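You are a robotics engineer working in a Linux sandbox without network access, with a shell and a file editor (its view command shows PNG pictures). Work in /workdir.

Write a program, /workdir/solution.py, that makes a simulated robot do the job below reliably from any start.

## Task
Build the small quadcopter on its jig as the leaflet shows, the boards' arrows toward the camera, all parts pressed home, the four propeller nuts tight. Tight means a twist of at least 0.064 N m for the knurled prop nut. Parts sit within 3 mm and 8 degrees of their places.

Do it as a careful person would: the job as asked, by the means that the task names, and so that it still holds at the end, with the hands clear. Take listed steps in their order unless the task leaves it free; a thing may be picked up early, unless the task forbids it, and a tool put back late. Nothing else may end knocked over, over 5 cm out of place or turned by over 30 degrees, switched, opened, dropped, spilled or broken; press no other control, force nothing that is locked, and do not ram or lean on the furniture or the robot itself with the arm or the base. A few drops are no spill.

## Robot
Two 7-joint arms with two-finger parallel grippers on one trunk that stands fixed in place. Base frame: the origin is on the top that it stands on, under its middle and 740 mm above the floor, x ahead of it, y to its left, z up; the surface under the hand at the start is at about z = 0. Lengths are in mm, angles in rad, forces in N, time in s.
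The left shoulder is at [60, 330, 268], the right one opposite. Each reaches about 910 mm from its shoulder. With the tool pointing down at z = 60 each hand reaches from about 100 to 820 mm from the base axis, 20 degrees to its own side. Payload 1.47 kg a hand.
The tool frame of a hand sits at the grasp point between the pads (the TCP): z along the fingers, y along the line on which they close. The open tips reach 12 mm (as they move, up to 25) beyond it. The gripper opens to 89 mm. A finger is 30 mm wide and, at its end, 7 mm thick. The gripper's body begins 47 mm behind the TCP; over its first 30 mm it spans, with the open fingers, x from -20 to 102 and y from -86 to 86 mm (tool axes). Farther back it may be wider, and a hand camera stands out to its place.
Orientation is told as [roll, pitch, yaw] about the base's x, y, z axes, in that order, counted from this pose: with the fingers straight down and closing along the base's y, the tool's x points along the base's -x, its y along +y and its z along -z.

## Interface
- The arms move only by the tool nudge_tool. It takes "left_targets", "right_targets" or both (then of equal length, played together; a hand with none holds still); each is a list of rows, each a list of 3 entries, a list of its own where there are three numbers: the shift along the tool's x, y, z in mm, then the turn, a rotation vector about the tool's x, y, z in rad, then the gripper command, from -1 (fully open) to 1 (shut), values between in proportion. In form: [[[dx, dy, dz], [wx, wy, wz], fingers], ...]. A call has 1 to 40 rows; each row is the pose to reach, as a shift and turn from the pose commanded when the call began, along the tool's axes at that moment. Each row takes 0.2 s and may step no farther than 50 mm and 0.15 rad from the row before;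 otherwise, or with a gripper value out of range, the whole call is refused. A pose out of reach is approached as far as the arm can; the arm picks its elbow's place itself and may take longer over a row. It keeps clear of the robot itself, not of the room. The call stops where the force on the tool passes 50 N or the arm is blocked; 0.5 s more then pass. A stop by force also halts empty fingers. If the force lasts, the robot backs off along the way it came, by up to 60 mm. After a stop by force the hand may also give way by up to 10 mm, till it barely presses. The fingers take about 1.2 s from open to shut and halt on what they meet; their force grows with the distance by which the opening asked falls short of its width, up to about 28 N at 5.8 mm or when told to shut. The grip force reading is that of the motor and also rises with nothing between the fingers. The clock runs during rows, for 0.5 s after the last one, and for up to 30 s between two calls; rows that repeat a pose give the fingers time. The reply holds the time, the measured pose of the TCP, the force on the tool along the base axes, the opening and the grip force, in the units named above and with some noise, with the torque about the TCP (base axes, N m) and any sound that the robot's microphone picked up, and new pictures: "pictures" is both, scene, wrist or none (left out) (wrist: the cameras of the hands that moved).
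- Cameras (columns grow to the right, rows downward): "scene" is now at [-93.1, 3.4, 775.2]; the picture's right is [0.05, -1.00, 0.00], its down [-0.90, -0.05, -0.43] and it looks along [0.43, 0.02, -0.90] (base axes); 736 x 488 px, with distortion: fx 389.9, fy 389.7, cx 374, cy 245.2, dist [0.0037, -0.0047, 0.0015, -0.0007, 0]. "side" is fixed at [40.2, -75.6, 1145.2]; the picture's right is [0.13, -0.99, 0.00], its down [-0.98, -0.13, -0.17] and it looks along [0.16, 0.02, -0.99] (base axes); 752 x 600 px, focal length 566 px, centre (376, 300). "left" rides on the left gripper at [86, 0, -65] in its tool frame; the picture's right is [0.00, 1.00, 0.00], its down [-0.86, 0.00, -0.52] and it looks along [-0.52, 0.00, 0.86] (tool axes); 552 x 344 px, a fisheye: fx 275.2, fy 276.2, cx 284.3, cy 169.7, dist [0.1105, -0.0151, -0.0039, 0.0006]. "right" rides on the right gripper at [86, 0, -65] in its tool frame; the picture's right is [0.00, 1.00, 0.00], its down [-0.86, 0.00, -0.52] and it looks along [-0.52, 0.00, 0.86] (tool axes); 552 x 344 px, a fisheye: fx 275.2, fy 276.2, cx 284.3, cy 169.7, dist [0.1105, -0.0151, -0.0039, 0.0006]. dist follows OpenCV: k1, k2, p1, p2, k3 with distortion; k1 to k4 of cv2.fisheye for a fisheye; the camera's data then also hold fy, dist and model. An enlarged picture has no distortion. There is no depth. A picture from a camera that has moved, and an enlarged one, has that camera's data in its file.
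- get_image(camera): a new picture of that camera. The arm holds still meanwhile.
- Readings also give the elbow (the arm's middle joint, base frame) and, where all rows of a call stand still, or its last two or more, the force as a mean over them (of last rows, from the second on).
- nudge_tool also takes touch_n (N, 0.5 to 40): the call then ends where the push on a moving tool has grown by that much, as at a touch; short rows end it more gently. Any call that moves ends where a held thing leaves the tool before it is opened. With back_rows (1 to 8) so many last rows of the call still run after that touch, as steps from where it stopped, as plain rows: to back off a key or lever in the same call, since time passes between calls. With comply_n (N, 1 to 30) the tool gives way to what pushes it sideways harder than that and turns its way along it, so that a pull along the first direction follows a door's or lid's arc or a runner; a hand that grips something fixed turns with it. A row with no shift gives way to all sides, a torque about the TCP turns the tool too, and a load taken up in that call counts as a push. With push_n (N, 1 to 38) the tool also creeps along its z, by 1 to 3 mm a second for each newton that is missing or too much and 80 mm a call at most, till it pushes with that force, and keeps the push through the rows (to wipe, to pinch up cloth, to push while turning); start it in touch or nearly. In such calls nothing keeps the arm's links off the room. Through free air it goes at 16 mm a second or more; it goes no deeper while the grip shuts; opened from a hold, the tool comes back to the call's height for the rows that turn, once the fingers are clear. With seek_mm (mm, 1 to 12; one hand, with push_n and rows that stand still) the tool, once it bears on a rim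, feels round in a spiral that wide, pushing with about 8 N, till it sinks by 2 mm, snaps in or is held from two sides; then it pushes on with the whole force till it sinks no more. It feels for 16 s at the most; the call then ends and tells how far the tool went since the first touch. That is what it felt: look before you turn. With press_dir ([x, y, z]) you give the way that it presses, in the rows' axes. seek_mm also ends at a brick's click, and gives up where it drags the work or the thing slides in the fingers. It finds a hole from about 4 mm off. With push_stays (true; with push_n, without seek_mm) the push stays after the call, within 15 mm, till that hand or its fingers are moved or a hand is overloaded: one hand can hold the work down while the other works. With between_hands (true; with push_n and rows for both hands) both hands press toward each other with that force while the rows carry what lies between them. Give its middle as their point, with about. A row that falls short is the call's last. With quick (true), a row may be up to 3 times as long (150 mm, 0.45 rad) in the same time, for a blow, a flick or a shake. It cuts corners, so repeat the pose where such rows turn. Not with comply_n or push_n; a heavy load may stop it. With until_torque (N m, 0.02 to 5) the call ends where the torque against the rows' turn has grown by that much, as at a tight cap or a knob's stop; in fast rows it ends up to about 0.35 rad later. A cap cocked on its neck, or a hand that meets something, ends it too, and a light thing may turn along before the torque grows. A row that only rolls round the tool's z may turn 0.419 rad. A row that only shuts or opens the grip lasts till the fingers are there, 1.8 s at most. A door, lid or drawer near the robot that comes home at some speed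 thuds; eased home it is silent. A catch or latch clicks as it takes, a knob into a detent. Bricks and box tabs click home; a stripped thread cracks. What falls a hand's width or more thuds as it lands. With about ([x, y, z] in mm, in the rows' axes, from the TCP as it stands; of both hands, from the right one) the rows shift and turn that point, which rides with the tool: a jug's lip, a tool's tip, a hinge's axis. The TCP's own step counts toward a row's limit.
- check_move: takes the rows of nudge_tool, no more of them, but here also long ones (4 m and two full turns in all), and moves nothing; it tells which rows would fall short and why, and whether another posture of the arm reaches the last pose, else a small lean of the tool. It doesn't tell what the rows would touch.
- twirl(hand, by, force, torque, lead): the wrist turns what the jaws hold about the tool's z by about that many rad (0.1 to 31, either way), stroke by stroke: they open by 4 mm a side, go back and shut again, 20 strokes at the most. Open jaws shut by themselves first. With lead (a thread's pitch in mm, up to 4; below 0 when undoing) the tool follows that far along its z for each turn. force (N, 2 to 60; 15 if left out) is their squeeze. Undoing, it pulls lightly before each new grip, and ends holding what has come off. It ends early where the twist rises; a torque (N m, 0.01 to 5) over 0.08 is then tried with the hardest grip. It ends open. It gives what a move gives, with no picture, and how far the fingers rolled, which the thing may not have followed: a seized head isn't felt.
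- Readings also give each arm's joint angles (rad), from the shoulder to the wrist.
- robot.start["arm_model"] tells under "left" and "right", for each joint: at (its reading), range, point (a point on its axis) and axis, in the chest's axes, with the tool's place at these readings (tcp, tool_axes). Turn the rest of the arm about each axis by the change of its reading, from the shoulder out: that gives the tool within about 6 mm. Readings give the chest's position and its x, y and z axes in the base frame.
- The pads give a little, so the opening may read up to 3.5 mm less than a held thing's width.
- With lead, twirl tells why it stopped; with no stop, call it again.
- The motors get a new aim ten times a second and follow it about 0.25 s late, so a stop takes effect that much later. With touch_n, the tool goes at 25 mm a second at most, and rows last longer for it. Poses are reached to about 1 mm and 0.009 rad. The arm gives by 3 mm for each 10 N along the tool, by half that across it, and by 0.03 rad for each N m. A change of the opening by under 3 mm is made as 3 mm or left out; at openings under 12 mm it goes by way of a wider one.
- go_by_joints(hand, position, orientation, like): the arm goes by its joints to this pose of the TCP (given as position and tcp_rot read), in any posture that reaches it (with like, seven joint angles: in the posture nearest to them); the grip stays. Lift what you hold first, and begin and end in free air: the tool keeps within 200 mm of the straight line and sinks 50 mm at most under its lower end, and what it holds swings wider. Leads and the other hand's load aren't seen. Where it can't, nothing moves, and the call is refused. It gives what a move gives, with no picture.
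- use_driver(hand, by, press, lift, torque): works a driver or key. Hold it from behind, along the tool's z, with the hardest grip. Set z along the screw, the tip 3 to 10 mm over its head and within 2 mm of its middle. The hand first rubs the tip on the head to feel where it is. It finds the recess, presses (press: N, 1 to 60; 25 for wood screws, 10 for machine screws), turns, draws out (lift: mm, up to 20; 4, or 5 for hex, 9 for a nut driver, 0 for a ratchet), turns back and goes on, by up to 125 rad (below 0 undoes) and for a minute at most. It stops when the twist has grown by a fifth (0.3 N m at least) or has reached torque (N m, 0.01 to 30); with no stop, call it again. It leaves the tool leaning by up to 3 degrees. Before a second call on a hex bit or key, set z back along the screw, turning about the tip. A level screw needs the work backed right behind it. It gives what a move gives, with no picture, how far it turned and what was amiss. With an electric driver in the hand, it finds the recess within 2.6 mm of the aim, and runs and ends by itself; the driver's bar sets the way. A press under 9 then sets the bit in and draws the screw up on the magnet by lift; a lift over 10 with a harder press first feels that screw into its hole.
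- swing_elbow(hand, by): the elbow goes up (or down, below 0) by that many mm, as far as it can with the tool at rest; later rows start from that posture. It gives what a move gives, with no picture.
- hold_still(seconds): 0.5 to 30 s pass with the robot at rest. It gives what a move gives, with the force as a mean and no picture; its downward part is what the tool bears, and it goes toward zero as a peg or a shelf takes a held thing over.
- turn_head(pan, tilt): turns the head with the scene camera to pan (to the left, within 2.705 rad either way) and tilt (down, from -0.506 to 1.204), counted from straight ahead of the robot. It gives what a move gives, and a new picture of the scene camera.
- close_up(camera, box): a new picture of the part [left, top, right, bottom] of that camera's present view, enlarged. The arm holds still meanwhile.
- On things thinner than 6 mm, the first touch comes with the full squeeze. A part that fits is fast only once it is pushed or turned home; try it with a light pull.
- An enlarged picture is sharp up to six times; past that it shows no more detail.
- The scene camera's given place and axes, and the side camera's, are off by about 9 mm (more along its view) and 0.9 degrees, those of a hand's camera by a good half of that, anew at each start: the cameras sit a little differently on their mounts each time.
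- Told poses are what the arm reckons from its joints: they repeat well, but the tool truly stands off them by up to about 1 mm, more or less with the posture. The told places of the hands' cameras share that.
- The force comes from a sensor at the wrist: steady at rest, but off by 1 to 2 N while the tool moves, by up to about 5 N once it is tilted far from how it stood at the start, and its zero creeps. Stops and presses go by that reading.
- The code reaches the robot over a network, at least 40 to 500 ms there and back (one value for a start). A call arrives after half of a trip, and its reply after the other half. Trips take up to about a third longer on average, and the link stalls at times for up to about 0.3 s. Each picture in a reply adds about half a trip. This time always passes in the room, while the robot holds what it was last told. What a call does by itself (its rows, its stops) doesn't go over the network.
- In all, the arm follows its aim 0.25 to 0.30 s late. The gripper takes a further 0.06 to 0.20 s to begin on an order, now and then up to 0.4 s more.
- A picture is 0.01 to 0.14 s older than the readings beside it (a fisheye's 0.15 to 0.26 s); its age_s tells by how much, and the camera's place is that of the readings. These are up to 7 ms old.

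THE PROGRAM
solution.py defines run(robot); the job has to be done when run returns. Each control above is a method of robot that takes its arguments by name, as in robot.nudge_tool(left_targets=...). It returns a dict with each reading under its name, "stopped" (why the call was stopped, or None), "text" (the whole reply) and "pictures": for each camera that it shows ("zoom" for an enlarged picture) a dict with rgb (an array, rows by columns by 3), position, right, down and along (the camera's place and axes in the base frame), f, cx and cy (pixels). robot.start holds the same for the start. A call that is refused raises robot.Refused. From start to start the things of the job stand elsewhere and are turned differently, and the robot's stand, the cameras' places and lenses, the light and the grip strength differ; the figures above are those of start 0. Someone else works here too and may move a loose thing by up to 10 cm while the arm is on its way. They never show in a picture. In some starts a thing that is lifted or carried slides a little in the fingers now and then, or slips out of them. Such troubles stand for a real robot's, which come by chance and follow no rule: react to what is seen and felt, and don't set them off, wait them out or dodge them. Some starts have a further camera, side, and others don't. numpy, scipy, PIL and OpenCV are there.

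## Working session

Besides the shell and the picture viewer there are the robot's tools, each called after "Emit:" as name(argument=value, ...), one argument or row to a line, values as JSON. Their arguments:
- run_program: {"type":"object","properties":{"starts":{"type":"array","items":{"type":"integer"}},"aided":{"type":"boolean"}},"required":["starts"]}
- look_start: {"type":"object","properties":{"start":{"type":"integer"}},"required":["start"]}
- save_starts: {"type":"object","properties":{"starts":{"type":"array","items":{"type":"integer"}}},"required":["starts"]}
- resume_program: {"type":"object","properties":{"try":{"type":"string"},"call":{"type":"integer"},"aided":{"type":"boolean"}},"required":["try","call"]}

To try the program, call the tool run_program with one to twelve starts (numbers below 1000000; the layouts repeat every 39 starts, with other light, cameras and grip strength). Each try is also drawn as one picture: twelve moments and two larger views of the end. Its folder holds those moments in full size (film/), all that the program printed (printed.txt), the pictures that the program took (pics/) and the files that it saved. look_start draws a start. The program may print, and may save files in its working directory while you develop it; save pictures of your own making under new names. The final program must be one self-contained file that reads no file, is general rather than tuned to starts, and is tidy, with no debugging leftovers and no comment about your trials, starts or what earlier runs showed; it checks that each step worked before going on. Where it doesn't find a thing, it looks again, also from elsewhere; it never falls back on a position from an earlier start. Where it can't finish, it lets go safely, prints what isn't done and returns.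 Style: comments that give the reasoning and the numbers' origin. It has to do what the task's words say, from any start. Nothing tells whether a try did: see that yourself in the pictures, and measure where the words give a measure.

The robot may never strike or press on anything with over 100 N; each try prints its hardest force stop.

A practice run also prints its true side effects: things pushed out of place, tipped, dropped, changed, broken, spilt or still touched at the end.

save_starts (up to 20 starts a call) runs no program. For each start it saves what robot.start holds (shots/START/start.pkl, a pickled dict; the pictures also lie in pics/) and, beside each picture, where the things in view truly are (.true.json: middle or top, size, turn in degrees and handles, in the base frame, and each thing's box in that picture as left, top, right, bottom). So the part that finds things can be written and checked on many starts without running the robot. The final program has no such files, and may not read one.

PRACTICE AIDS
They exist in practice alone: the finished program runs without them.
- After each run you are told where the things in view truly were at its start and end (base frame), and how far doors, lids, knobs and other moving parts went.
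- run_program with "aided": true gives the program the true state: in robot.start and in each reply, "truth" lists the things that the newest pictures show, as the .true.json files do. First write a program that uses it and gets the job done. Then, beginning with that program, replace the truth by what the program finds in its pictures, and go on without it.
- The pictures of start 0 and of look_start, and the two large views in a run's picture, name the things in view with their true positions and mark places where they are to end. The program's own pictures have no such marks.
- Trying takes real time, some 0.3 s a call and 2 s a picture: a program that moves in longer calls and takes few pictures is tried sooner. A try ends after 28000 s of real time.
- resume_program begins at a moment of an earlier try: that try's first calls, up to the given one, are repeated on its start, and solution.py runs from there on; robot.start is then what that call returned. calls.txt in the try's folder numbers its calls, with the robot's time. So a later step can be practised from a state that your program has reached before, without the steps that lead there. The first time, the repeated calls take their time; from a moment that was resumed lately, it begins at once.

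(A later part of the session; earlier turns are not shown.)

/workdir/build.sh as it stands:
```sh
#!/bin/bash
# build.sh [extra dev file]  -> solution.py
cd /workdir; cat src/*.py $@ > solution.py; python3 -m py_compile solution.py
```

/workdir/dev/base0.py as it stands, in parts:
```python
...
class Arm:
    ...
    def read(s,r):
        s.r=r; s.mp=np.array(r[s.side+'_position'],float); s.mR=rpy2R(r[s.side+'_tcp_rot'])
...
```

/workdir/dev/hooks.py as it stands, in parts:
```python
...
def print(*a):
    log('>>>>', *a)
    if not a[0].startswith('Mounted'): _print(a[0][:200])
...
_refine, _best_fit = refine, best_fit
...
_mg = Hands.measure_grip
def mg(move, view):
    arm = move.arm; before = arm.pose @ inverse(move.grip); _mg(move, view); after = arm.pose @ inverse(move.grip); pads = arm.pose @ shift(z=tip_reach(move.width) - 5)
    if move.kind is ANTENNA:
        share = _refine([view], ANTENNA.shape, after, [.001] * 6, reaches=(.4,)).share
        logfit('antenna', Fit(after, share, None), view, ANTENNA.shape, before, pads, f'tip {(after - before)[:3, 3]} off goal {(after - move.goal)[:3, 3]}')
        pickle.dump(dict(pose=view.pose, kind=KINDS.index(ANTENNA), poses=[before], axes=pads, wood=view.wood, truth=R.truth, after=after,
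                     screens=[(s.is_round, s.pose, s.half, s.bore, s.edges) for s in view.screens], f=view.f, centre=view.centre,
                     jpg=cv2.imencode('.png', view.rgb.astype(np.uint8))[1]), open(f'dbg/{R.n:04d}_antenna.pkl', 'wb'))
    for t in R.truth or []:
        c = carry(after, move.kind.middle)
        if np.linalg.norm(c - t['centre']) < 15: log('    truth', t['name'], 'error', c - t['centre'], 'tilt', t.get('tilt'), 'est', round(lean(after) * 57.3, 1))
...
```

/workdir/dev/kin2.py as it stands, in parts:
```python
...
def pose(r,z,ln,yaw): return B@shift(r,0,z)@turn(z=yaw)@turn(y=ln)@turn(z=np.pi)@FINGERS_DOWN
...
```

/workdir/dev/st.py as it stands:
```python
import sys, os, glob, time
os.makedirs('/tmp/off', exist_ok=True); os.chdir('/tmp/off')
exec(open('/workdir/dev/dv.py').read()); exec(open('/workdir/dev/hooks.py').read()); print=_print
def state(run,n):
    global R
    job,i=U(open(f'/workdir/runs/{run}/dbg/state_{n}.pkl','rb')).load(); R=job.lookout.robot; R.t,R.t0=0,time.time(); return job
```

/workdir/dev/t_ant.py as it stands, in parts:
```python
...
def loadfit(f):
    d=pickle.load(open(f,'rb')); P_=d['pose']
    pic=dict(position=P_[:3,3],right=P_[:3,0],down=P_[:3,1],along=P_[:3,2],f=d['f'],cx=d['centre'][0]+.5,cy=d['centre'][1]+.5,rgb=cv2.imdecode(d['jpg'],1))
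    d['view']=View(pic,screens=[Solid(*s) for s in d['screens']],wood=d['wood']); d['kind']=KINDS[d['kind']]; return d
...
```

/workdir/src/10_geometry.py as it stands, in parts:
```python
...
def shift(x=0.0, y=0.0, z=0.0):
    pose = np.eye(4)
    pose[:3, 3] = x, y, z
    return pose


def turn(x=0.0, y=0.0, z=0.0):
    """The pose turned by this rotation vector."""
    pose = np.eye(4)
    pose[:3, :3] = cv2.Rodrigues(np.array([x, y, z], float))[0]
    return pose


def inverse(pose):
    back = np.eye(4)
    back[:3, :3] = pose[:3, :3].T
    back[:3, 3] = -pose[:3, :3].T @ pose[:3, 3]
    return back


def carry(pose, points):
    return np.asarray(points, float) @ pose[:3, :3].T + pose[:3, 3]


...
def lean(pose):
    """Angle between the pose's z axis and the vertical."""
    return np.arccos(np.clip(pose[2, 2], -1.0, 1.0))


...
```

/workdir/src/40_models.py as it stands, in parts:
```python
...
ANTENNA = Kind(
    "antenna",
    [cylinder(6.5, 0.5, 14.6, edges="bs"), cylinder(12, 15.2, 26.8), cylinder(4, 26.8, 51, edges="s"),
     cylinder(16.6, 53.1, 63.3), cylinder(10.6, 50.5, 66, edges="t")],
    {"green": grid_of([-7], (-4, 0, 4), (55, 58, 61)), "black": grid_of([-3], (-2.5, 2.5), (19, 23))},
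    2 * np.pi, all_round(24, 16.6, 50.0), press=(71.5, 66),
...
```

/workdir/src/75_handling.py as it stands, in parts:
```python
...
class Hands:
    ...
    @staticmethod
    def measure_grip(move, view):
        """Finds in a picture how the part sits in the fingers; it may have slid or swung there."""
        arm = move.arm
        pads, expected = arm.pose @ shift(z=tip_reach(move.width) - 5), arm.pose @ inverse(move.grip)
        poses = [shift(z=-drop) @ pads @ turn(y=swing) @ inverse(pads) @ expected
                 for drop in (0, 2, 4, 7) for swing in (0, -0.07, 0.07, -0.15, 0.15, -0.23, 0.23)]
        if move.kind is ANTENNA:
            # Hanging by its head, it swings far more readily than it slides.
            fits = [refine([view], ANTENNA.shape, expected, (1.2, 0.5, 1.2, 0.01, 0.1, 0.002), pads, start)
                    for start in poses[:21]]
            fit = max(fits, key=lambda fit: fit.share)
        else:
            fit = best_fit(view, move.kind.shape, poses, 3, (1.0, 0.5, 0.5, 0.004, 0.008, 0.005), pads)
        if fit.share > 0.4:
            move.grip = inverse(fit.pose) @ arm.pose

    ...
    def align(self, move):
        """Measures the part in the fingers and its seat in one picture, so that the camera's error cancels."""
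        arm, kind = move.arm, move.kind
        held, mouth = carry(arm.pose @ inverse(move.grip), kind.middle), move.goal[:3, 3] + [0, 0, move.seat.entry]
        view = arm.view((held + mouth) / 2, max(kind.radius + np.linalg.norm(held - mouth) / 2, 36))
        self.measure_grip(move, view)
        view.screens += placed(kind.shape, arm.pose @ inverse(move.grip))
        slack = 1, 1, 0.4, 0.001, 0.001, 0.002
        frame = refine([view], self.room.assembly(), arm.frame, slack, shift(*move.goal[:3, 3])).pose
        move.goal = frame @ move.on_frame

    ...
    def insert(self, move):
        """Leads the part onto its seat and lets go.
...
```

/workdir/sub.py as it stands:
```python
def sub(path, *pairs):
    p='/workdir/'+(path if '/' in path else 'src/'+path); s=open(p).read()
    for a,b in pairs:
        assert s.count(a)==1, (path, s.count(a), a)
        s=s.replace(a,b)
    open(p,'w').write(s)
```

```bash
cd /workdir; cat dev/t_ant.py; cat src/30_vision.py
```

```text
exec(open('/workdir/dev/st.py').read())
def loadfit(f):
    d=pickle.load(open(f,'rb')); P_=d['pose']
    pic=dict(position=P_[:3,3],right=P_[:3,0],down=P_[:3,1],along=P_[:3,2],f=d['f'],cx=d['centre'][0]+.5,cy=d['centre'][1]+.5,rgb=cv2.imdecode(d['jpg'],1))
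    d['view']=View(pic,screens=[Solid(*s) for s in d['screens']],wood=d['wood']); d['kind']=KINDS[d['kind']]; return d
if __name__=='__main__':
  for f in sorted(glob.glob('/workdir/runs/0[12]*/dbg/*measure_grip.pkl')):
    d=loadfit(f)
    if d['kind'] is not ANTENNA: continue
    v,pads,exp=d['view'],d['axes'],d['poses'][0]
    res=[]
    for drop in (-6,-3,0,3,6):
        for sw in np.arange(-.3,.31,.075):
            p=shift(z=-drop)@pads@turn(y=sw)@inverse(pads)@exp
            fit=_refine([v],ANTENNA.shape,p,(1.5,1,1.5,.01,.03,.005),pads); res.append((fit.share,as_step(inverse(pads)@fit.pose@inverse(exp)@pads)*DEG,(fit.pose-exp)[:3,3]))
    res.sort(key=lambda e:-e[0]); f0=_best_fit(v,ANTENNA.shape,d['poses'],d['reach'],d['slack'],pads)
    sight=np.degrees(np.arccos(unit(v.eye-exp[:3,3])@exp[:3,2]))
    print(f[14:-17],f'up {np.degrees(lean(exp)):.0f} sight {sight:.0f} was {f0.share:.2f}',(f0.pose-exp)[:3,3],'| best',f'{res[0][0]:.2f}',res[0][1],res[0][2])
# ---------------------------------------------------------------------------------------------
# Measuring: a shape is laid over the edges of enlarged pictures.
# ---------------------------------------------------------------------------------------------

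# The logarithms of red / green and blue / green of the table's wood under white light.
WOOD_RATIOS = np.array([0.21, -0.31])
# Middle and half width of a hue in degrees, and its least saturation. Glare pales the boards.
HUES = {"red": (0, 14, 0.42), "orange": (22, 14, 0.68), "yellow": (48, 13, 0.62), "green": (120, 38, 0.1),
        "teal": (173, 24, 0.25), "blue": (218, 25, 0.12), "purple": (278, 32, 0.1)}


def wood_colour(rgb, guess=WOOD_RATIOS, spread=0.12):
    """The softened picture, its colour ratios, and the commonest of them near the guess."""
    soft = cv2.GaussianBlur(np.asarray(rgb, np.float32), (0, 0), 1.0) + 4
    ratios = np.log(soft[..., ::2] / soft[..., 1:2])
    counts, *bins = np.histogram2d(*(ratios[::2, ::2] - guess).reshape(-1, 2).T,
                                   bins=31, range=[(-0.2, 0.2)] * 2)
    casts = np.stack(np.meshgrid(*[(b[1:] + b[:-1]) / 2 for b in bins], indexing="ij"), -1)
    counts = (ndimage.gaussian_filter(counts, 1.5) + 1) * np.exp(-(casts ** 2).sum(2) / 2 / spread ** 2)
    return soft, ratios, guess + casts.reshape(-1, 2)[counts.argmax()]


class View:
    """An enlarged (so undistorted) picture.

    correction moves the told camera to where it is, screens are solids that block the sight,
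    and wood is the table's colour as this camera usually shows it.
    """

    def __init__(self, picture, correction=np.eye(4), screens=(), wood=WOOD_RATIOS):
        told = shift(*picture["position"])
        axes = np.column_stack([picture["right"], picture["down"], picture["along"]])
        told[:3, :3] = Rotation.from_matrix(axes).as_matrix()
        self.pose = correction @ told
        self.eye = self.pose[:3, 3]
        self.f = picture["f"]
        self.centre = np.array([picture["cx"], picture["cy"]]) - 0.5
        self.rgb = np.asarray(picture["rgb"], np.float32)
        self.size = np.array(self.rgb.shape[1::-1])
        self.smooth = cv2.GaussianBlur(self.rgb, (0, 0), 0.8)
        self.screens, self.wood = list(screens), wood
        self._fields, self._tints = {}, None

    def project(self, points):
        p = (np.asarray(points, float) - self.eye) @ self.pose[:3, :3]
        return self.centre + self.f * p[..., :2] / np.maximum(p[..., 2:], 1.0)

    def on_level(self, pixels, z):
        """The points at height z that show at these pixels."""
        flat = (np.asarray(pixels, float) - self.centre) / self.f
        rays = np.concatenate([flat, np.ones(flat.shape[:-1] + (1,))], -1) @ self.pose[:3, :3].T
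        return self.eye + rays * (z - self.eye[2]) / rays[..., 2:]

    def scale(self, point):
        """Pixels for a millimetre at that point."""
        return self.f / np.linalg.norm(point - self.eye)

    def shows(self, pixels, margin=0):
        return np.all((pixels >= margin) & (pixels <= self.size - 1 - margin), axis=-1)

    def lookup(self, mask, points):
        """A mask's values at these points; False outside the picture."""
        pixels = self.project(points)
        u, v = np.moveaxis(np.clip(np.rint(pixels), 0, self.size - 1).astype(int), -1, 0)
        return mask[v, u] & self.shows(pixels)

    def covered(self, solids, margin=0.0):
        """The mask of what these solids cover, each taken as convex and widened by margin mm."""
        mask = np.zeros(self.size[::-1], np.uint8)
        for solid in solids:
            corners = solid.corners(margin)
            if np.all((corners - self.eye) @ self.pose[:3, 2] > 5):
                hull = cv2.convexHull(np.clip(self.project(corners), -9000, 9000).astype(np.int32))
                cv2.fillConvexPoly(mask, hull, 1)
        return mask > 0

    def sample(self, pixels):
        where = np.asarray(pixels, np.float32)
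        grid = where.reshape(-1, where.shape[-2] if where.ndim > 2 else 1, 2)
        colours = cv2.remap(self.smooth, grid, None, cv2.INTER_LINEAR,
                            borderMode=cv2.BORDER_REPLICATE)
        return colours.reshape(where.shape[:-1] + (3,))

    def edge_field(self, shrink):
        """The edges' directions as doubled angles (complex, length up to 1) in a shrunk picture.

        Contrast counts relative to brightness, so that an edge in shadow weighs as much.
        """
        if shrink not in self._fields:
            soft = np.log(cv2.GaussianBlur(self.rgb, (0, 0), 0.4 + 0.45 * shrink) + 20)
            soft = soft[::shrink, ::shrink]
            gx, gy = (cv2.Sobel(soft, cv2.CV_32F, a, 1 - a, scale=1 / 8) for a in (1, 0))
            weight = 1 / ((gx * gx + gy * gy).sum(2) + 0.05 ** 2)
            self._fields[shrink] = ((gx + 1j * gy) ** 2).sum(2) * weight
        return self._fields[shrink]

    def tint(self, name):
        """The mask of a colour. The table's wood serves as the reference for light and cast."""
        if self._tints is None:
            soft, ratios, table = wood_colour(self.rgb, self.wood, 0.06)
            wood = (np.linalg.norm(ratios - table, axis=2) < 0.13).astype(np.float32)
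            small = cv2.resize(np.dstack([wood * soft[..., 1], wood]), None, fx=0.125, fy=0.125,
                               interpolation=cv2.INTER_AREA)
            small = cv2.GaussianBlur(small, (0, 0), 4) + 0.02 * small.mean((0, 1)) + 1e-6
            light = cv2.resize(small[..., 0] / small[..., 1], tuple(self.size))
            balance = np.exp(np.insert(WOOD_RATIOS - table, 1, 0)).astype(np.float32)
            hue, strength, value = cv2.split(cv2.cvtColor(soft * balance, cv2.COLOR_RGB2HSV))
            self._tints = {key: (np.abs(wrap(hue - middle, 360)) < span) & (strength > least)
                           for key, (middle, span, least) in HUES.items()}
            self._tints.update(pale=(strength < 0.22) & (value > 0.95 * light), wood=wood > 0,
                               black=value < 0.8 * light,
                               dark=((strength < 0.22) | self._tints["blue"]) & (value < 1.05 * light))
        return self._tints[name]

    def edges_of(self, shape, pose, pitch):
        """The shape's visible edge points (its own frame), their pixels and normals."""
        back = inverse(pose)
        points, tangents, seen = visible_edges(shape, carry(back, self.eye), pitch,
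                                               placed(self.screens, back))
        pixels = self.project(carry(pose, points))
        run = self.project(carry(pose, points + 0.05 * tangents)) - pixels
        # An edge that points at the camera has no direction in the picture.
        seen &= np.linalg.norm(run, axis=1) > 0.015 * self.scale(pose[:3, 3])
        seen &= self.shows(pixels, 4)
        return points[seen], pixels[seen], unit(run[seen])[:, ::-1] * [1, -1]

    def nearest_edges(self, pixels, normals, reach):
        """For each pixel, how far along its normal the likeliest edge lies (nan: none)."""
        offsets = np.arange(-int(reach) - 2, int(reach) + 3)
        line = pixels[:, None] + offsets[:, None] * normals[:, None]
        aside = normals[:, None, ::-1] * [1, -1]
        profile = sum(self.sample(line + k * aside) for k in (-2, -1, 0, 1, 2)) / 5
        slope = np.linalg.norm(profile[:, 2:] - profile[:, :-2], axis=2) / 2
        before, here, after = slope[:, :-2], slope[:, 1:-1], slope[:, 2:]
        contrast = here / (profile[:, 2:-2].mean(2) + 20)
        peak = (here > before) & (here >= after) & (contrast > 0.02)
        where = offsets[2:-2] + 0.5 * (after - before) / np.maximum(2 * here - before - after, 1e-6)
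        merit = peak * contrast / (contrast + 0.05) * np.exp(-2 * (np.clip(where / reach, -3, 3)) ** 2)
        rows, best = np.arange(len(pixels)), merit.argmax(1)
        return np.where(merit[rows, best] > 0, where[rows, best], np.nan)


def search(view, shape, poses, reach, grain=0.5):
    """Slides each pose over its level by up to reach mm; gives (score, pose), the best first."""
    scale = view.scale(poses[0][:3, 3])
    shrink = max(1, int(round(scale * grain)))
    span = int(reach * scale / shrink) + 1
    field = np.pad(view.edge_field(shrink), span + 1)
    found = []
    for pose in poses:
        _, pixels, normals = view.edges_of(shape, pose, 4 * grain)
        if len(pixels) < 10:
            continue
        total = np.zeros((2 * span + 1,) * 2, np.complex64)
        wanted = ((normals[:, 0] - 1j * normals[:, 1]) ** 2).astype(np.complex64)
        for (u, v), direction in zip(np.rint(pixels / shrink).astype(int) + 1, wanted):
            total += field[v:v + 2 * span + 1, u:u + 2 * span + 1] * direction
        v, u = np.unravel_index(total.real.argmax(), total.shape)
        middle = carry(pose, np.mean([solid.pose[:3, 3] for solid in shape], 0))
        moved = view.on_level(view.project(middle) + shrink * (np.array([u, v]) - span), middle[2])
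        found.append((total.real[v, u] / len(pixels), shift(*(moved - middle)) @ pose))
    return sorted(found, key=lambda entry: -entry[0])


class Fit:
    """A measured pose. share: how much of the outline lies on edges; info: inverse covariance."""

    def __init__(self, pose, share, info):
        self.pose, self.share, self.info = pose, share, info


def refine(views, shape, pose, slack, axes=None, start=None, reaches=(1.6, 1.0, 0.6, 0.4, 0.4), pitch=1.0):
    """Fits the pose to the edges of the views.

    slack: how far it may lie from the given pose, as three shifts and three turns along axes
    (by default the base's axes at the shape's origin). start: a better first guess.
    reaches: how far, in mm, edges are looked for in each round.
    """
    axes = shift(*pose[:3, 3]) if axes is None else axes
    local, slack = inverse(axes) @ pose, np.asarray(slack, float)
    step = np.zeros(6) if start is None else as_step(inverse(axes) @ start @ inverse(local))
    probes = np.diag([0.02] * 3 + [0.0005] * 3)
    for reach in reaches:
        info, pull, hits, total = np.zeros((6, 6)), np.zeros(6), 0, 0
        for view in views:
            pose = axes @ as_pose(step) @ local
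            points, pixels, normals = view.edges_of(shape, pose, pitch)
            if not len(points):
                continue
            scale = view.scale(carry(pose, points.mean(0)))
            span = max(2.0, reach * scale)
            error = view.nearest_edges(pixels, normals, span)
            weight = np.nan_to_num(np.clip(1 - (error / span) ** 2, 0, 1) ** 2)
            hits += np.sum(np.abs(error) < max(1.0, 0.25 * scale))
            total += len(points)
            slopes = np.column_stack([
                ((view.project(carry(axes @ as_pose(step + probe) @ local, points)) - pixels)
                 * normals).sum(1) / probe.sum() for probe in probes])
            # Neighbouring points share their errors, so each counts as no better than 0.3 mm.
            weight /= max(1.0, 0.3 * scale) ** 2
            info += slopes.T @ (slopes * weight[:, None])
            pull += slopes.T @ (np.nan_to_num(error) * weight)
        share = hits / max(total, 20)
        step = step + np.linalg.solve(info + np.diag(slack ** -2.0), pull - step / slack ** 2)
    return Fit(axes @ as_pose(step) @ local, share, info)


def best_fit(view, shape, poses, reach, slack, axes=None):
    """The fit from the first pose if it convinces; else the best from all, each slid by up to reach.

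    One picture hardly tells a shift along its sight, so a fit has to earn each millimetre that
    it lies from the first pose, a sideways one more than one in height.
    """
    def worth(fit):
        x, y, z = (fit.pose - poses[0])[:3, 3]
        return fit.share - 0.04 * np.hypot(x, y) - 0.015 * abs(z)

    fits = [refine([view], shape, poses[0], slack, axes)]
    if fits[0].share < 0.75:
        starts = search(view, shape, poses[:1], reach, 0.3) + search(view, shape, poses[1:] or poses, reach, 0.3)[:4]
        fits += [refine([view], shape, start, slack, axes) for _, start in starts]
    return max(fits, key=worth)
```

```bash
cd /workdir; cat src/45_finding.py src/55_room.py
```

```text
# ---------------------------------------------------------------------------------------------
# Finding things: colour tells where to look, the edges tell whether it is there.
# ---------------------------------------------------------------------------------------------

def blobs(view, tint, size, level, most=14):
    """Where patches of a colour, about size mm across, lie at that height; the clearest first."""
    sigma = size / 3 * view.scale(view.on_level(view.size / 2, level))
    shrink = max(1, int(sigma / 2))
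    mask = cv2.blur(view.tint(tint).astype(np.float32), (shrink, shrink))[::shrink, ::shrink]
    inner, outer = (cv2.GaussianBlur(mask, (0, 0), k * sigma / shrink) for k in (1, 2))
    standing_out = inner - outer
    peaks = np.argwhere((standing_out == ndimage.maximum_filter(standing_out, 7)) & (standing_out > 0.03))
    peaks = peaks[np.argsort(-standing_out[tuple(peaks.T)])][:most]
    return view.on_level(shrink * peaks[:, ::-1], level)


def colour_share(view, kind, pose):
    """How fully a part at this pose shows its colours; three of four spots count as all."""
    return np.prod([min(1.0, 1.3 * view.lookup(view.tint(colour), spots).mean()) for colour, spots in kind.marks(pose)])


def headings(kind, step):
    """Turns that move a part's rim by step mm, over one period."""
    count = max(1, int(kind.period * kind.radius / step))
    return np.arange(count) * kind.period / count


def match(view, kind, poses, reach, grain):
    """The best of these poses, slid by up to reach mm, with its merit from edges and colour."""
    found = [(score * (0.25 + 0.75 * colour_share(view, kind, pose)), pose)
             for score, pose in search(view, kind.shape, poses, reach, grain)]
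    return max(found, key=lambda entry: entry[0], default=(0.0, poses[0]))


def swivelled(kind, pose, angles):
    """The pose turned about the vertical through the part's middle."""
    middle = shift(*carry(pose, kind.middle))
    return [middle @ turn(z=angle) @ inverse(middle) @ pose for angle in angles]


def locate(view, kind, poses, reach):
    """(merit, pose) of a part that lies within reach of one of these poses, in two rounds."""
    pose = match(view, kind, poses, reach, 0.6)[1]
    angles = np.arange(-4, 5) * 0.5 / kind.radius if kind.period else [0]
    return match(view, kind, swivelled(kind, pose, angles), 2.0, 0.3)


def sightings(view, kind, wanted):
    """Parts of a kind that a view may show, at the places that wanted lets pass."""
    grain = max(0.7, 1.0 / view.scale(view.on_level(view.size / 2, 0)))
    found = []
    for rest in kind.rests:
        colour, spots = kind.marks(rest)[0]
        middle, size = spots.mean(0), np.sort(np.ptp(spots[:, :2], axis=0)).mean() + 6
        places = blobs(view, colour, size, middle[2])
        for place in places[wanted(places)]:
            poses = [shift(*place) @ turn(z=angle) @ shift(*-middle) @ rest for angle in headings(kind, 4.0)]
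            merit, pose = match(view, kind, poses, 3 + 0.3 * size, grain)
            # The first rest is the usual one; another has to fit clearly better.
            found.append(Part(kind, pose, merit if rest is kind.rests[0] else 0.9 * merit))
    return found


def find_frame(view):
    """(merit, pose) of the frame. Two of its red motor caps, side by side, propose a pose.

    From afar its two ends look alike.
    """
    best = 0.0, None
    caps = blobs(view, "red", 22, FRAME_HEIGHT + 16)
    for (first, second), i in itertools.product(itertools.permutations(caps, 2), range(4)):
        a, b = np.array(MOTORS[i - 1]), np.array(MOTORS[i])
        if abs(np.linalg.norm(second - first) - np.linalg.norm(b - a)) > 6:
            continue
        angle = np.arctan2(*(second - first)[1::-1]) - np.arctan2(*(b - a)[::-1])
        pose = shift(*(first + second) / 2) @ turn(z=angle) @ shift(*-(a + b) / 2, -16)
        if view.lookup(view.tint("red"), carry(pose, np.c_[MOTORS, np.full(4, 16)])).sum() >= 3:
            best = max([best] + search(view, FRAME, [pose], 5, 1.0), key=lambda entry: entry[0])
    return best


def home_in(view, shape, pose, reach, depth):
    """(score, pose) of the frame in the view of a camera whose own place is not known yet.

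    It may show up to reach mm aside, and depth mm nearer or farther than the camera is told.
    """
    sight = unit(pose[:3, 3] - view.eye)
    for share, (farther, angle) in itertools.product((1, 0.5, 0.2), ((depth, 0), (0, 0.08))):
        poses = [shift(*sight * farther * step) @ pose @ turn(z=angle * step) for step in np.linspace(-share, share, 9)]
        score, pose = (search(view, shape, poses, reach * share ** 2 + 3, 0.5 + 0.5 * share) or [(0.0, pose)])[0]
    return score, pose


def find_leaflet(view, table):
    """The leaflet's pose. It stands about 200 mm behind the table's origin, under the frame.

    Its paper and print are less brown than the table, the wall and the boxes round it.
    """
    sheet, pose = LEAFLET[0], table @ shift(-200)
    for step in (16, 8, 4, 2):
        rims = [np.vstack([points for points, _ in sheet.rim(sheet.half, 0, 15)]) * (1 + side * (step + 1) / sheet.half)
                for side in (-1, 1)]
        poses = [pose @ shift(x, y) @ turn(z=angle / 200) for x, y, angle in step * grid_of(*[range(-4, 5)] * 3)]
        pixels = view.project([carry(pose @ sheet.pose, rims) for pose in poses])
        red, _, blue = np.moveaxis(view.sample(pixels) + 5, -1, 0)
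        contrast = np.clip(-np.diff(np.log(blue / red), axis=1), -0.25, 0.25)
        pose = poses[np.argmax((contrast * view.shows(pixels[:, 1:])).sum((1, 2)))]
    return pose


def arrow_turn(view, pose):
    """(clearness, turn) that brings a board's x along its white arrow.

    The arrow spans from (8, +-6) to (17, 0). Each row and column of the pattern sums to
    nothing, so only slanted edges score, and chips and glare do not.
    """
    spots = grid_of(np.arange(8.5, 17.1, 0.5), np.arange(-6, 6.1, 0.5), [5.8])
    pattern = 1.0 * (np.abs(spots[:, 1]) < (17 - spots[:, 0]) * 6 / 9).reshape(18, -1)
    pattern -= pattern.mean(0)
    pattern -= pattern.mean(1)[:, None]
    colours = np.array([view.sample(view.project(carry(pose @ turn(z=i * np.pi / 2), spots))) for i in range(4)])
    light = np.log(colours.min(2) + 10)
    light = np.maximum(light, np.median(light))                # dark chips count as plain board
    scores = light @ pattern.ravel() / np.sum(pattern ** 2)
    return scores.max() - max(0.0, np.sort(scores)[-2]), turn(z=scores.argmax() * np.pi / 2)


def led_turn(view, pose):
    """(clearness, pose) of a lying receiver, turned so that its z leaves the face with the LED."""
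    middle = shift(*RECEIVER.middle)
    best = 0.0, pose
    for i in range(4):
        turned = pose @ middle @ turn(x=i * np.pi / 2) @ inverse(middle)
        if unit(view.eye - turned[:3, 3]) @ turned[:3, 2] > 0.2:
            colours = view.sample(view.project(carry(turned, grid_of(range(-4, 5), range(-7, 8), [18.3]))))
            green = np.log((colours[:, 1] + 5) / (colours[:, ::2].mean(1) + 5))
            best = max(best, (np.sort(green)[-5] - np.median(green), turned), key=lambda entry: entry[0])
    return best


def along_blades(view, kind, pose):
    """A propeller's pose, turned to where its colour lies round the hub."""
    angles = np.radians(np.arange(-30, 31))
    radii = np.r_[-34:-11, 12:35]
    points = np.stack([np.outer(np.cos(angles), radii), np.outer(np.sin(angles), radii),
                       np.full((len(angles), len(radii)), 4.5)], -1)
    weight = view.lookup(view.tint(*kind.colours), carry(pose, points)).sum(1)
    return pose @ turn(z=weight @ angles / max(1, weight.sum()))


def overlap(first, second):
    """Whether two sightings claim the same spot. The antenna alone may lie on another part."""
    apart = np.linalg.norm(first.centre() - second.centre())
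    if apart > first.kind.radius + second.kind.radius or (first.kind is ANTENNA) != (second.kind is ANTENNA):
        return False
    if first.kind is second.kind and apart < 0.7 * first.kind.radius:
        return True
    for one, other in ((first, second), (second, first)):
        footprint = cv2.convexHull(other.cloud()[:, :2].astype(np.float32))
        if cv2.pointPolygonTest(footprint, tuple(one.centre()[:2]), True) > -4:
            return True
    return False


def measure(part, views):
    """Refines a loose part's pose from close views. Tells whether it is known well enough now."""
    kind, view = part.kind, views[-1]
    if kind is ANTENNA:
        # It may lie with an end on something; two views tell its height and slope.
        head = kind.colours["green"].mean(0)
        level = shift(*carry(part.pose, head)) @ turn(z=np.arctan2(part.pose[1, 2], part.pose[0, 2]))
        fits = []
        for rest in kind.rests:
            start = level @ shift(*-carry(rest, head)[:2], -level[2, 3]) @ rest
            pose = locate(view, kind, swivelled(kind, start, np.arange(-3, 4) * 0.07), 10)[1]
            fits.append(refine(views, kind.shape, pose, (0.5, 3, 3, 0.05, 0.08, 0.001) * np.array([6, 1, 1, 1, 1, 1]),
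                               pose @ shift(z=33), reaches=(3, 2, 1.5, 1, 0.6, 0.4)))
        fit = max(fits, key=lambda fit: fit.share)
        part.pose = fit.pose
        return len(views) > 1 and fit.share > 0.5
    poses = swivelled(kind, part.pose, np.arange(-2, 3) * 2.5 / kind.radius)
    if kind is RECEIVER:
        # From afar, a standing one looks much like a lying one.
        poses += [shift(*part.centre()[:2]) @ turn(z=angle) @ shift(*-carry(rest, kind.middle)[:2]) @ rest
                  for rest in kind.rests for angle in headings(kind, 2.0)]
    pose = locate(view, kind, poses, 4)[1]
    fit = refine([view], kind.shape, pose, (2, 2, 0.3, 0.003, 0.003, 0.05 if kind.period else 0.001))
    part.pose = fit.pose
    if fit.share < (0.55 if colour_share(view, kind, fit.pose) > 0.3 else 0.75):
        return False
    if kind in PROPELLERS:
        part.pose = along_blades(view, kind, along_blades(view, kind, part.pose))
    if kind in BOARDS:
        clearness, quarter = arrow_turn(view, part.pose)
        part.pose = part.pose @ quarter
        return clearness > 0.15
    if kind is RECEIVER:
        clearness, part.pose = led_turn(view, part.pose)
        return clearness > 0.17
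    return True


def hand_eye(shots, shape, frame):
    """The hand camera's error and the frame's pose that agree best with (tool pose, picture) shots, or None."""
    def mount(error):
        return HAND_CAMERA @ as_pose(error) @ inverse(HAND_CAMERA)

    def mismatch(unknowns):
        pose = as_pose([*unknowns[6:9], 0, 0, unknowns[9]])
        # The camera is told to within about 8 mm and 0.01 rad; the table is the base's level.
        terms = [unknowns[:6] / [8, 8, 8, 0.01, 0.01, 0.01], [(unknowns[8] - FRAME_HEIGHT) / 0.2]]
        for tool, in_camera, weights in sights:
            seen = tool @ mount(unknowns[:6]) @ in_camera
            terms.append(weights @ np.r_[(seen - pose)[:3, 3], as_step(seen @ inverse(pose))[3:]])
        return np.concatenate(terms)

    unknowns = np.r_[np.zeros(6), frame[:2, 3], FRAME_HEIGHT, heading(frame)]
    for attempt in range(4):
        frame, sights = as_pose([*unknowns[6:9], 0, 0, unknowns[9]]), []
        for tool, picture in shots:
            camera = tool @ mount(unknowns[:6])
            view = View(picture, camera @ inverse(tool))
            start = frame if attempt else home_in(view, shape, frame, 60, 30)[1]
            fit = refine([view], shape, start, (4, 4, 4, 0.02, 0.02, 0.03), reaches=(2, 1.5, 1, 0.7, 0.5, 0.5))
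            if fit.share > 0.45:
                # The arm's own pose is good to about 0.4 mm and 0.002 rad.
                spread = np.linalg.inv(fit.info + 1e-6 * np.eye(6)) + np.diag([0.4] * 3 + [0.002] * 3) ** 2
                sights.append((tool, inverse(camera) @ fit.pose, np.linalg.inv(np.linalg.cholesky(spread))))
        unknowns = least_squares(mismatch, unknowns, loss="soft_l1", f_scale=2.0).x
    if len(sights) < 3:
        return None
    frame, error = as_pose([*unknowns[6:9], 0, 0, unknowns[9]]), mount(unknowns[:6])
    # These close views also tell the frame's front from its rear.
    views = [View(picture, tool @ error @ inverse(tool)) for tool, picture in shots]
    return error, max(frame, frame @ turn(z=np.pi),
                      key=lambda pose: sum(search(view, shape, [pose], 1)[0][0] for view in views))


# ---------------------------------------------------------------------------------------------
# What stands where, and how near a hand would come to it.
# ---------------------------------------------------------------------------------------------

# In a close view true parts match with 0.5 to 0.9, from the head with 0.4 and more.
# Chance likenesses seldom reach 0.45.
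LEAST_MERIT, FAIR_MERIT, SURE_MERIT = 0.3, 0.42, 0.55
TALLEST_LOOSE = 32          # a guard
TALLEST_NEAR = 90           # the boxes by the leaflet and the finished quadcopter

# The workplace round the jig, x toward the robot and y to its right. The table's edge lies 395 mm
# before the jig and the wall as far behind it. The neighbouring places begin 450 mm to its left
# and 570 mm to its right, and their charts, 260 mm tall, a little farther out.
WORKPLACE = np.array([[-320, -460], [390, 560]])
BOUNDS = [box(200, 4000, 0, 2000, (-480, 0)), box(500, 1000, 0, 275, (-200, -1045)),
          box(400, 1000, 0, 275, (-300, 1085))]
# The cardboard boxes on either side of the leaflet, to within 15 mm. They look too like the table to be seen.
BOXES = [box(140, 132, 0, 80, (-296, -343)), box(120, 190, 0, 90, (-312, 410))]
# The right neighbour's tray of leads, with a row of plugs at each end.
BOXES += [box(235, 165, 0, 12, (-18, 530)), box(30, 150, 0, 50, (-120, 535)), box(30, 150, 0, 50, (85, 535))]


class Room:
    """The jig's surroundings, from the frame's pose, the head's view and the places of the arms' bases."""

    def __init__(self, frame, view, bases):
        self.frame, self.bases = frame, bases
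        self.table = frame @ shift(z=-FRAME_HEIGHT) @ turn(z=np.pi * (frame[0, 0] > 0))
        leaflet = find_leaflet(view, self.table)
        self.loose = []                     # Parts on the table
        self.mounted = []                   # Parts on the frame, in the frame's own axes
        self.rack = {}                      # solids under the propellers that were seen on pegs
        self.leaflet = placed(LEAFLET, leaflet)
        # The head's post: pedestal, neck, bracket and pole. Each arm's flange, column and plugs.
        self.plinths = [cylinder(102, 0, 62), cylinder(66, 62, 94), box(194, 50, 93, 120, (-21, 0)),
                        cylinder(72, 90, 128, (-84, 0)), rod((0, 0, 120), (-140, 0, 650), 32)]
        for x, y, _ in bases:
            self.plinths += [cylinder(128, 0, 10, (x, y)), cylinder(100, 0, 160, (x, y)), box(60, 60, 0, 55, (x - 75, y))]
        # Above the columns the shoulders swing.
        self.robot = list(self.plinths)
        for x, y, _ in bases:
            self.robot += [cylinder(130, 150, 200, (x, y)), cylinder(200, 200, 340, (x, y))]
        # The leaflet is only known from afar, so it counts as 3 mm nearer.
        self.tall = placed(LEAFLET, leaflet @ shift(3)) + self.robot + placed(BOUNDS + BOXES, self.table)
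        self.footprints = self.plinths + placed(BOXES, self.table) + placed([box(200, 400, 0, 9, (-115, 0))], leaflet)
        self.fixed_cloud = cloud_of(FRAME + JIG)
        self.overviews, self.last_sight = [], None

    def add(self, part):
        self.loose.append(part)
        if part.kind in PROPELLERS and part.pose[2, 3] > PEG_HEIGHT - 3 and part.merit > 0.5:
            self.rack[tuple(np.rint(part.pose[:2, 3] / 25))] = cylinder(92, 0, 8.5, part.pose[:2, 3])

    def assembly(self):
        """The frame with what is mounted, in its own axes."""
        return FRAME + [solid for part in self.mounted for solid in part.shape()]

    def on_table(self, points):
        """Which points lie where a part of the kit could."""
        local = carry(inverse(self.table), points)[:, :2]
        inside = np.all((local > WORKPLACE[0]) & (local < WORKPLACE[1]), axis=1)
        solids = self.footprints + placed(JIG[:1], self.frame)
        return inside & (np.min([solid.distance(points * [1, 1, 0] + [0, 0, 4]) for solid in solids], axis=0) > 5)

    def table_points(self, pitch):
        points = carry(self.table, grid_of(*(np.arange(*span, pitch) for span in WORKPLACE.T), [0]))
        return points[self.on_table(points)]

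    def needed(self, kind):
        return sum(seat.kind is kind for seat in SEATS) - sum(part.kind is kind for part in self.mounted)

    def wanting(self):
        """The kinds of which fewer have been seen for sure than are still needed."""
        return [kind for kind in KINDS
                if sum(part.kind is kind and part.merit > SURE_MERIT for part in self.loose) < self.needed(kind)]

    def likely(self):
        """The loose parts, without the doubtful sightings that exceed the number still needed."""
        return [part for part in self.loose if part.merit > SURE_MERIT or self.needed(part.kind) > sum(
            other.kind is part.kind and other.merit > part.merit for other in self.loose)]

    def cloud_near(self, point, without=()):
        """Points on all low things that a hand at this point could meet."""
        clouds = [carry(self.frame, cloud) for cloud in [self.fixed_cloud] + [p.cloud() for p in self.mounted]]
        clouds += [part.cloud() for part in self.likely() if part not in without]
        clouds += [cloud_of([solid], 5) for solid in self.rack.values()]
        points = np.vstack(clouds)
        # The hand widens upward, so tall things count from farther off.
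        return points[np.hypot(*(points - point)[:, :2].T) < 70 + 2.5 * points[:, 2]]

    def masked(self, view):
        """Where a view shows the quadcopter, its jig, the leaflet or the robot."""
        return view.covered(placed(self.assembly() + JIG, self.frame) + self.leaflet + self.plinths + view.screens, 1)

    def hidden(self, points, eye, screens=()):
        """Which points something tall hides from eye."""
        return np.any([solid.hides(points, eye) for solid in [*self.tall, *screens]], axis=0)

    @staticmethod
    def bare(view):
        return cv2.morphologyEx(view.tint("wood").astype(np.uint8), cv2.MORPH_CLOSE, np.ones((5, 5))) > 0

    def known(self, view):
        """Where a view shows bare table, the rack or a loose part that has been found."""
        solids = [solid for part in self.likely() for solid in part.shape()]
        return self.bare(view) | view.covered(solids + list(self.rack.values()), 3)

    def sight(self, view):
        """A view with the masks of where it shows nothing unknown, and where it is blocked."""
        fixed = view.covered(placed(self.assembly() + JIG, self.frame) + self.leaflet, 3)
        return view, self.known(view) | fixed, view.covered(view.screens, 2)

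    def seen_free(self, points):
        """Which points a camera has looked through. For low ones the newest sight decides."""
        free = np.zeros(len(points), bool)
        for view, clear, _ in self.overviews:
            free |= view.lookup(clear, points)
        if self.last_sight:
            view, clear, hidden = self.last_sight
            free &= ~view.lookup(~hidden, points) | (points[:, 2] > TALLEST_LOOSE)
            free |= view.lookup(clear & ~hidden, points)
        return free

    def gap_to_tall(self, points):
        return min(solid.distance(points).min() for solid in self.tall)

    def clearance(self, points):
        """How far these points of a hand and its load are from all that they could meet in passing."""
        return min(points[:, 2].min() - TALLEST_NEAR + 5, self.gap_to_tall(points))

    def risk(self, tool, opening, closed, cloud):
        """What it costs to have the hand at this pose among the points of cloud; inf: it would hit."""
        solids, points = hand_model(opening, closed)
        points, near = carry(tool, points), np.inf
        # The robot keeps its fingertips about 85 mm off the axes of the arms' bases.
        tips = carry(tool, grid_of([0], (-opening / 2 - 3, opening / 2 + 3), [tip_reach(opening)]))
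        leeway = min(np.hypot(*(tips - base)[:, :2].T).min() for base in self.bases) - 83
        if leeway < 0 or points[:, 2].min() < 0:
            return np.inf
        cloud = carry(inverse(tool), cloud)
        for solid in solids:
            close = cloud[np.abs(cloud[:, 2] - solid.pose[2, 3]) < np.linalg.norm(solid.half) + 10]
            near = min(near, solid.distance(close).min(initial=np.inf))
            if near < 0.6:
                return np.inf
        far = self.gap_to_tall(points)
        if far < 2:
            return np.inf
        unseen = ~self.seen_free(points[points[:, 2] < TALLEST_NEAR])
        return 10 * np.exp(-np.array([near / 2.5, far / 15, leeway / 8])).sum() + 0.25 * unseen.sum()
```

```bash
cd /workdir; export OMP_NUM_THREADS=1 OPENBLAS_NUM_THREADS=1; cat > dev/t_ant2.py <<'E'
import sys; sys.path.insert(0,'/workdir/dev')
src=open('/workdir/dev/t_ant.py').read().split("if __name__")[0]; exec(src)
for f in sorted(glob.glob('/workdir/runs/025*/dbg/*_antenna.pkl')):
    d=loadfit(f); view,pads,expected=d['view'],d['axes'],d['poses'][0]
    poses = [shift(z=-drop) @ pads @ turn(y=swing) @ inverse(pads) @ expected
                 for drop in (0, 2, 4, 7) for swing in (0, -0.07, 0.07, -0.15, 0.15, -0.23, 0.23)]
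    fits = [_refine([view], ANTENNA.shape, expected, (1.2, 0.5, 1.2, 0.01, 0.1, 0.002), pads, start) for start in poses[:21]]
    def slide(fit): return np.linalg.norm(carry(fit.pose@inverse(expected), pads[:3,3])-pads[:3,3])
    tr=[t for t in d['truth'] or [] if 'antenna' in t['name']]
    out=f[14:-12]
    for pen in (0,0.02,0.04):
        fit=max(fits,key=lambda fit: fit.share-pen*slide(fit))
        out+=f' | {fit.share:.2f} sl {slide(fit):.1f} lean {lean(fit.pose)*57.3:.1f} err {carry(fit.pose,ANTENNA.middle)-tr[0]["centre"] if tr else None}'
    print(out, 'true tilt', tr and tr[0].get('tilt'))
E
python3 dev/t_ant2.py
```

```text
025_start53/dbg/0039 | 0.71 sl 1.1 lean 87.3 err [-0.44 -0.24  0.79] | 0.71 sl 1.1 lean 87.3 err [-0.44 -0.24  0.79] | 0.71 sl 1.1 lean 87.3 err [-0.44 -0.24  0.79] true tilt 86
025_start53/dbg/0076 | 0.74 sl 1.1 lean 0.9 err [0.86 1.33 1.15] | 0.74 sl 0.7 lean 1.5 err [0.15 0.01 1.01] | 0.74 sl 0.7 lean 1.5 err [0.15 0.01 1.01] true tilt 1
025_start53/dbg/0079 | 0.80 sl 4.1 lean 4.9 err [ 0.48  0.37 -3.71] | 0.74 sl 0.3 lean 0.9 err [0.4  0.12 0.88] | 0.74 sl 0.3 lean 0.9 err [0.4  0.12 0.88] true tilt 1
025_start55/dbg/0047 | 0.42 sl 1.0 lean 101.8 err [-7.14  1.49  0.26] | 0.42 sl 1.0 lean 101.8 err [-7.14  1.49  0.26] | 0.42 sl 1.0 lean 101.8 err [-7.14  1.49  0.26] true tilt 99
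025_start55/dbg/0071 | 0.66 sl 0.3 lean 89.9 err [0.64 2.2  0.58] | 0.66 sl 0.3 lean 89.9 err [0.64 2.2  0.58] | 0.66 sl 0.3 lean 89.9 err [0.64 2.2  0.58] true tilt 88
025_start55/dbg/0096 | 0.81 sl 2.3 lean 2.3 err [ 0.56  1.19 -0.2 ] | 0.79 sl 0.4 lean 3.2 err [0.56 0.07 0.59] | 0.79 sl 0.4 lean 3.2 err [0.56 0.07 0.59] true tilt 1
025_start55/dbg/0099 | 0.81 sl 0.5 lean 0.3 err [0.6  1.21 0.17] | 0.81 sl 0.5 lean 0.3 err [0.6  1.21 0.17] | 0.81 sl 0.5 lean 0.3 err [0.6  1.21 0.17] true tilt 2
025_start57/dbg/0051 | 0.83 sl 0.3 lean 86.4 err [-0.66  1.49  0.49] | 0.83 sl 0.3 lean 86.4 err [-0.66  1.49  0.49] | 0.83 sl 0.3 lean 86.4 err [-0.66  1.49  0.49] true tilt 88
025_start57/dbg/0079 | 0.79 sl 1.1 lean 0.1 err [-0.42 -0.11 -0.27] | 0.79 sl 1.1 lean 0.1 err [-0.42 -0.11 -0.27] | 0.79 sl 1.1 lean 0.1 err [-0.42 -0.11 -0.27] true tilt 0
025_start57/dbg/0082 | 0.78 sl 0.9 lean 2.2 err [-1.15  0.01  0.53] | 0.78 sl 0.9 lean 2.2 err [-1.15  0.01  0.53] | 0.78 sl 0.9 lean 2.2 err [-1.15  0.01  0.53] true tilt 0
025_start75/dbg/0050 | 0.80 sl 3.1 lean 1.9 err [-0.23 -0.41  0.27] | 0.78 sl 1.9 lean 4.9 err [-1.9  -3.67  1.78] | 0.78 sl 1.9 lean 4.9 err [-1.9  -3.67  1.78] true tilt 4
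025_start75/dbg/0053 | 0.84 sl 1.0 lean 4.7 err [0.28 0.   0.21] | 0.84 sl 1.0 lean 4.7 err [0.28 0.   0.21] | 0.84 sl 1.0 lean 4.7 err [0.28 0.   0.21] true tilt 1
```

```bash
cd /workdir; python3 - <<'E'
import sys; sys.path.insert(0,'/workdir')
from sub import sub
sub('75_handling.py',
('def measure_grip(move, view):','def measure_grip(move, view, drops=(0, 2, 4, 7)):'),
('for drop in (0, 2, 4, 7) for swing','for drop in drops for swing'),
("""        self.measure_grip(move, view)
        return np.linalg.norm""","""        self.measure_grip(move, view, drops=[0])
        return np.linalg.norm"""))
E
sed -i 's/^def mg(move, view):/def mg(move, view, **k):/; s/_mg(move, view); after/_mg(move, view, **k); after/' dev/hooks.py
./build.sh dev/hooks.py
```

```text
(no output)
```

Emit:
run_program(
  starts=[61,68],
)

```text
start 61: the program ran to its end; ended at 1924 s after 992 calls; force stops 0; side effects: none; picture: runs/026_start61/film.png
truly, at the start (base frame, mm): speed control board middle [214.0, -258.0, 5.0], turned 102.0 degrees; flight control board middle [178.0, 24.0, 5.0], turned 1.0 degrees; video board middle [137.0, -179.0, 5.0], turned 28.0 degrees; orange propeller middle [414.0, -102.0, 20.0], turned -9.0 degrees; teal propeller middle [398.0, -201.0, 20.0], turned -9.0 degrees; orange propeller middle [390.0, -250.0, 20.0], turned -9.0 degrees; teal propeller middle [406.0, -152.0, 20.0], turned -9.0 degrees; camera middle [190.0, 157.0, 11.0], turned 126.0 degrees; receiver middle [222.0, -97.0, 6.0], turned 159.0 degrees; battery deck middle [551.0, 273.0, 7.0], turned -13.0 degrees; small battery middle [214.0, -151.0, 12.0], turned -95.0 degrees; antenna middle [316.0, -248.0, 10.0], turned 124.0 degrees; propeller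 guard middle [298.0, 245.0, 15.0], turned 66.0 degrees; knurled prop nut middle [312.0, -186.0, 7.0], turned 84.0 degrees; propeller guard middle [265.0, 415.0, 15.0], turned 52.0 degrees; knurled prop nut middle [102.0, -245.0, 7.0], turned -27.0 degrees
truly, at the end (base frame, mm): speed control board middle [345.0, 63.0, 29.0], turned -103.0 degrees; flight control board middle [345.0, 63.0, 38.0], turned -103.0 degrees; video board middle [345.0, 63.0, 47.0], turned -103.0 degrees; orange propeller middle [301.0, 141.0, 42.0], turned 79.0 degrees; teal propeller middle [418.0, 114.0, 42.0], turned 76.0 degrees; orange propeller middle [389.0, -14.0, 42.0], turned 81.0 degrees; teal propeller middle [272.0, 12.0, 42.0], turned 75.0 degrees; camera middle [276.0, 79.0, 32.0], turned -103.0 degrees; receiver middle [403.0, 50.0, 30.0], turned -103.0 degrees; battery deck middle [345.0, 63.0, 65.0], turned -103.0 degrees; small battery middle [345.0, 63.0, 74.0], turned -103.0 degrees; antenna middle [430.0, 44.0, 54.0], turned 166.0 degrees; propeller guard middle [271.0, 12.0, 36.0], turned -16.0 degrees; knurled prop nut middle [271.0, 12.0, 53.0], turned 71.0 degrees; propeller guard middle [388.0, -14.0, 36.0], turned 77.0 degrees; knurled prop nut middle [388.0, -14.0, 53.0], turned -154.0 degrees

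start 68: the program ran to its end; ended at 2563 s after 1427 calls; force stops 0; side effects: none; picture: runs/026_start68/film.png
truly, at the start (base frame, mm): speed control board middle [-2.0, -217.0, 5.0], turned -104.0 degrees; flight control board middle [191.0, -251.0, 5.0], turned -122.0 degrees; video board middle [104.0, 31.0, 5.0], turned 76.0 degrees; orange propeller middle [405.0, -88.0, 20.0], turned -13.0 degrees; teal propeller middle [383.0, -185.0, 20.0], turned -13.0 degrees; orange propeller middle [372.0, -234.0, 20.0], turned -13.0 degrees; teal propeller middle [394.0, -137.0, 20.0], turned -13.0 degrees; camera middle [326.0, -21.0, 11.0], turned 91.0 degrees; receiver middle [215.0, -111.0, 6.0], turned -178.0 degrees; battery deck middle [553.0, 332.0, 7.0], turned -21.0 degrees; small battery middle [478.0, 22.0, 12.0], turned 167.0 degrees; antenna middle [302.0, -308.0, 7.0], turned 42.0 degrees; propeller guard middle [227.0, 321.0, 15.0], turned -127.0 degrees; knurled prop nut middle [127.0, 123.0, 7.0], turned 67.0 degrees; propeller guard middle [277.0, 468.0, 15.0], turned 41.0 degrees; knurled prop nut middle [444.0, -349.0, 7.0], turned 57.0 degrees
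truly, at the end (base frame, mm): speed control board middle [345.0, 113.0, 29.0], turned -103.0 degrees; flight control board middle [345.0, 113.0, 38.0], turned -103.0 degrees; video board middle [345.0, 113.0, 47.0], turned -103.0 degrees; orange propeller middle [301.0, 191.0, 42.0], turned -101.0 degrees; teal propeller middle [272.0, 62.0, 42.0], turned -105.0 degrees; orange propeller middle [389.0, 36.0, 42.0], turned -101.0 degrees; teal propeller middle [418.0, 164.0, 42.0], turned -104.0 degrees; camera middle [276.0, 129.0, 32.0], turned -103.0 degrees; receiver middle [403.0, 100.0, 30.0], turned 77.0 degrees; battery deck middle [345.0, 113.0, 65.0], turned 77.0 degrees; small battery middle [345.0, 113.0, 74.0], turned -103.0 degrees; antenna middle [431.0, 94.0, 54.0], turned -73.0 degrees; propeller guard middle [418.0, 164.0, 36.0], turned -102.0 degrees; knurled prop nut middle [418.0, 164.0, 53.0], turned 38.0 degrees; propeller guard middle [389.0, 35.0, 36.0], turned 79.0 degrees; knurled prop nut middle [389.0, 35.0, 53.0], turned 104.0 degrees
Trying another view: the left hand did not get through.
Trying another view: the left hand did not get through.
Trying anew: the left hand did not get through.
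Trying anew: the left hand did not get through.
Trying anew: the left hand did not get through.
Trying anew: the left hand did not get through.
Trying anew: the left hand did not get through.
Trying anew: the left hand did not get through.
Trying anew: the left hand did not get through.
Trying anew: the left hand did not get through.
Trying anew: the left hand did not get through.
Trying anew: the left hand did not get through.
Trying anew: the left hand did not get through.
Trying anew: the left hand did not get through.
Trying anew: the left hand did not get through.
Trying anew: the left hand did not get through.
The receiver did not go down; leading it on anew.
The receiver did not go down; leading it on anew.
The receiver did not go down; leading it on anew.
The receiver did not go down; leading it on anew.
The receiver did not go down; leading it on anew.
```

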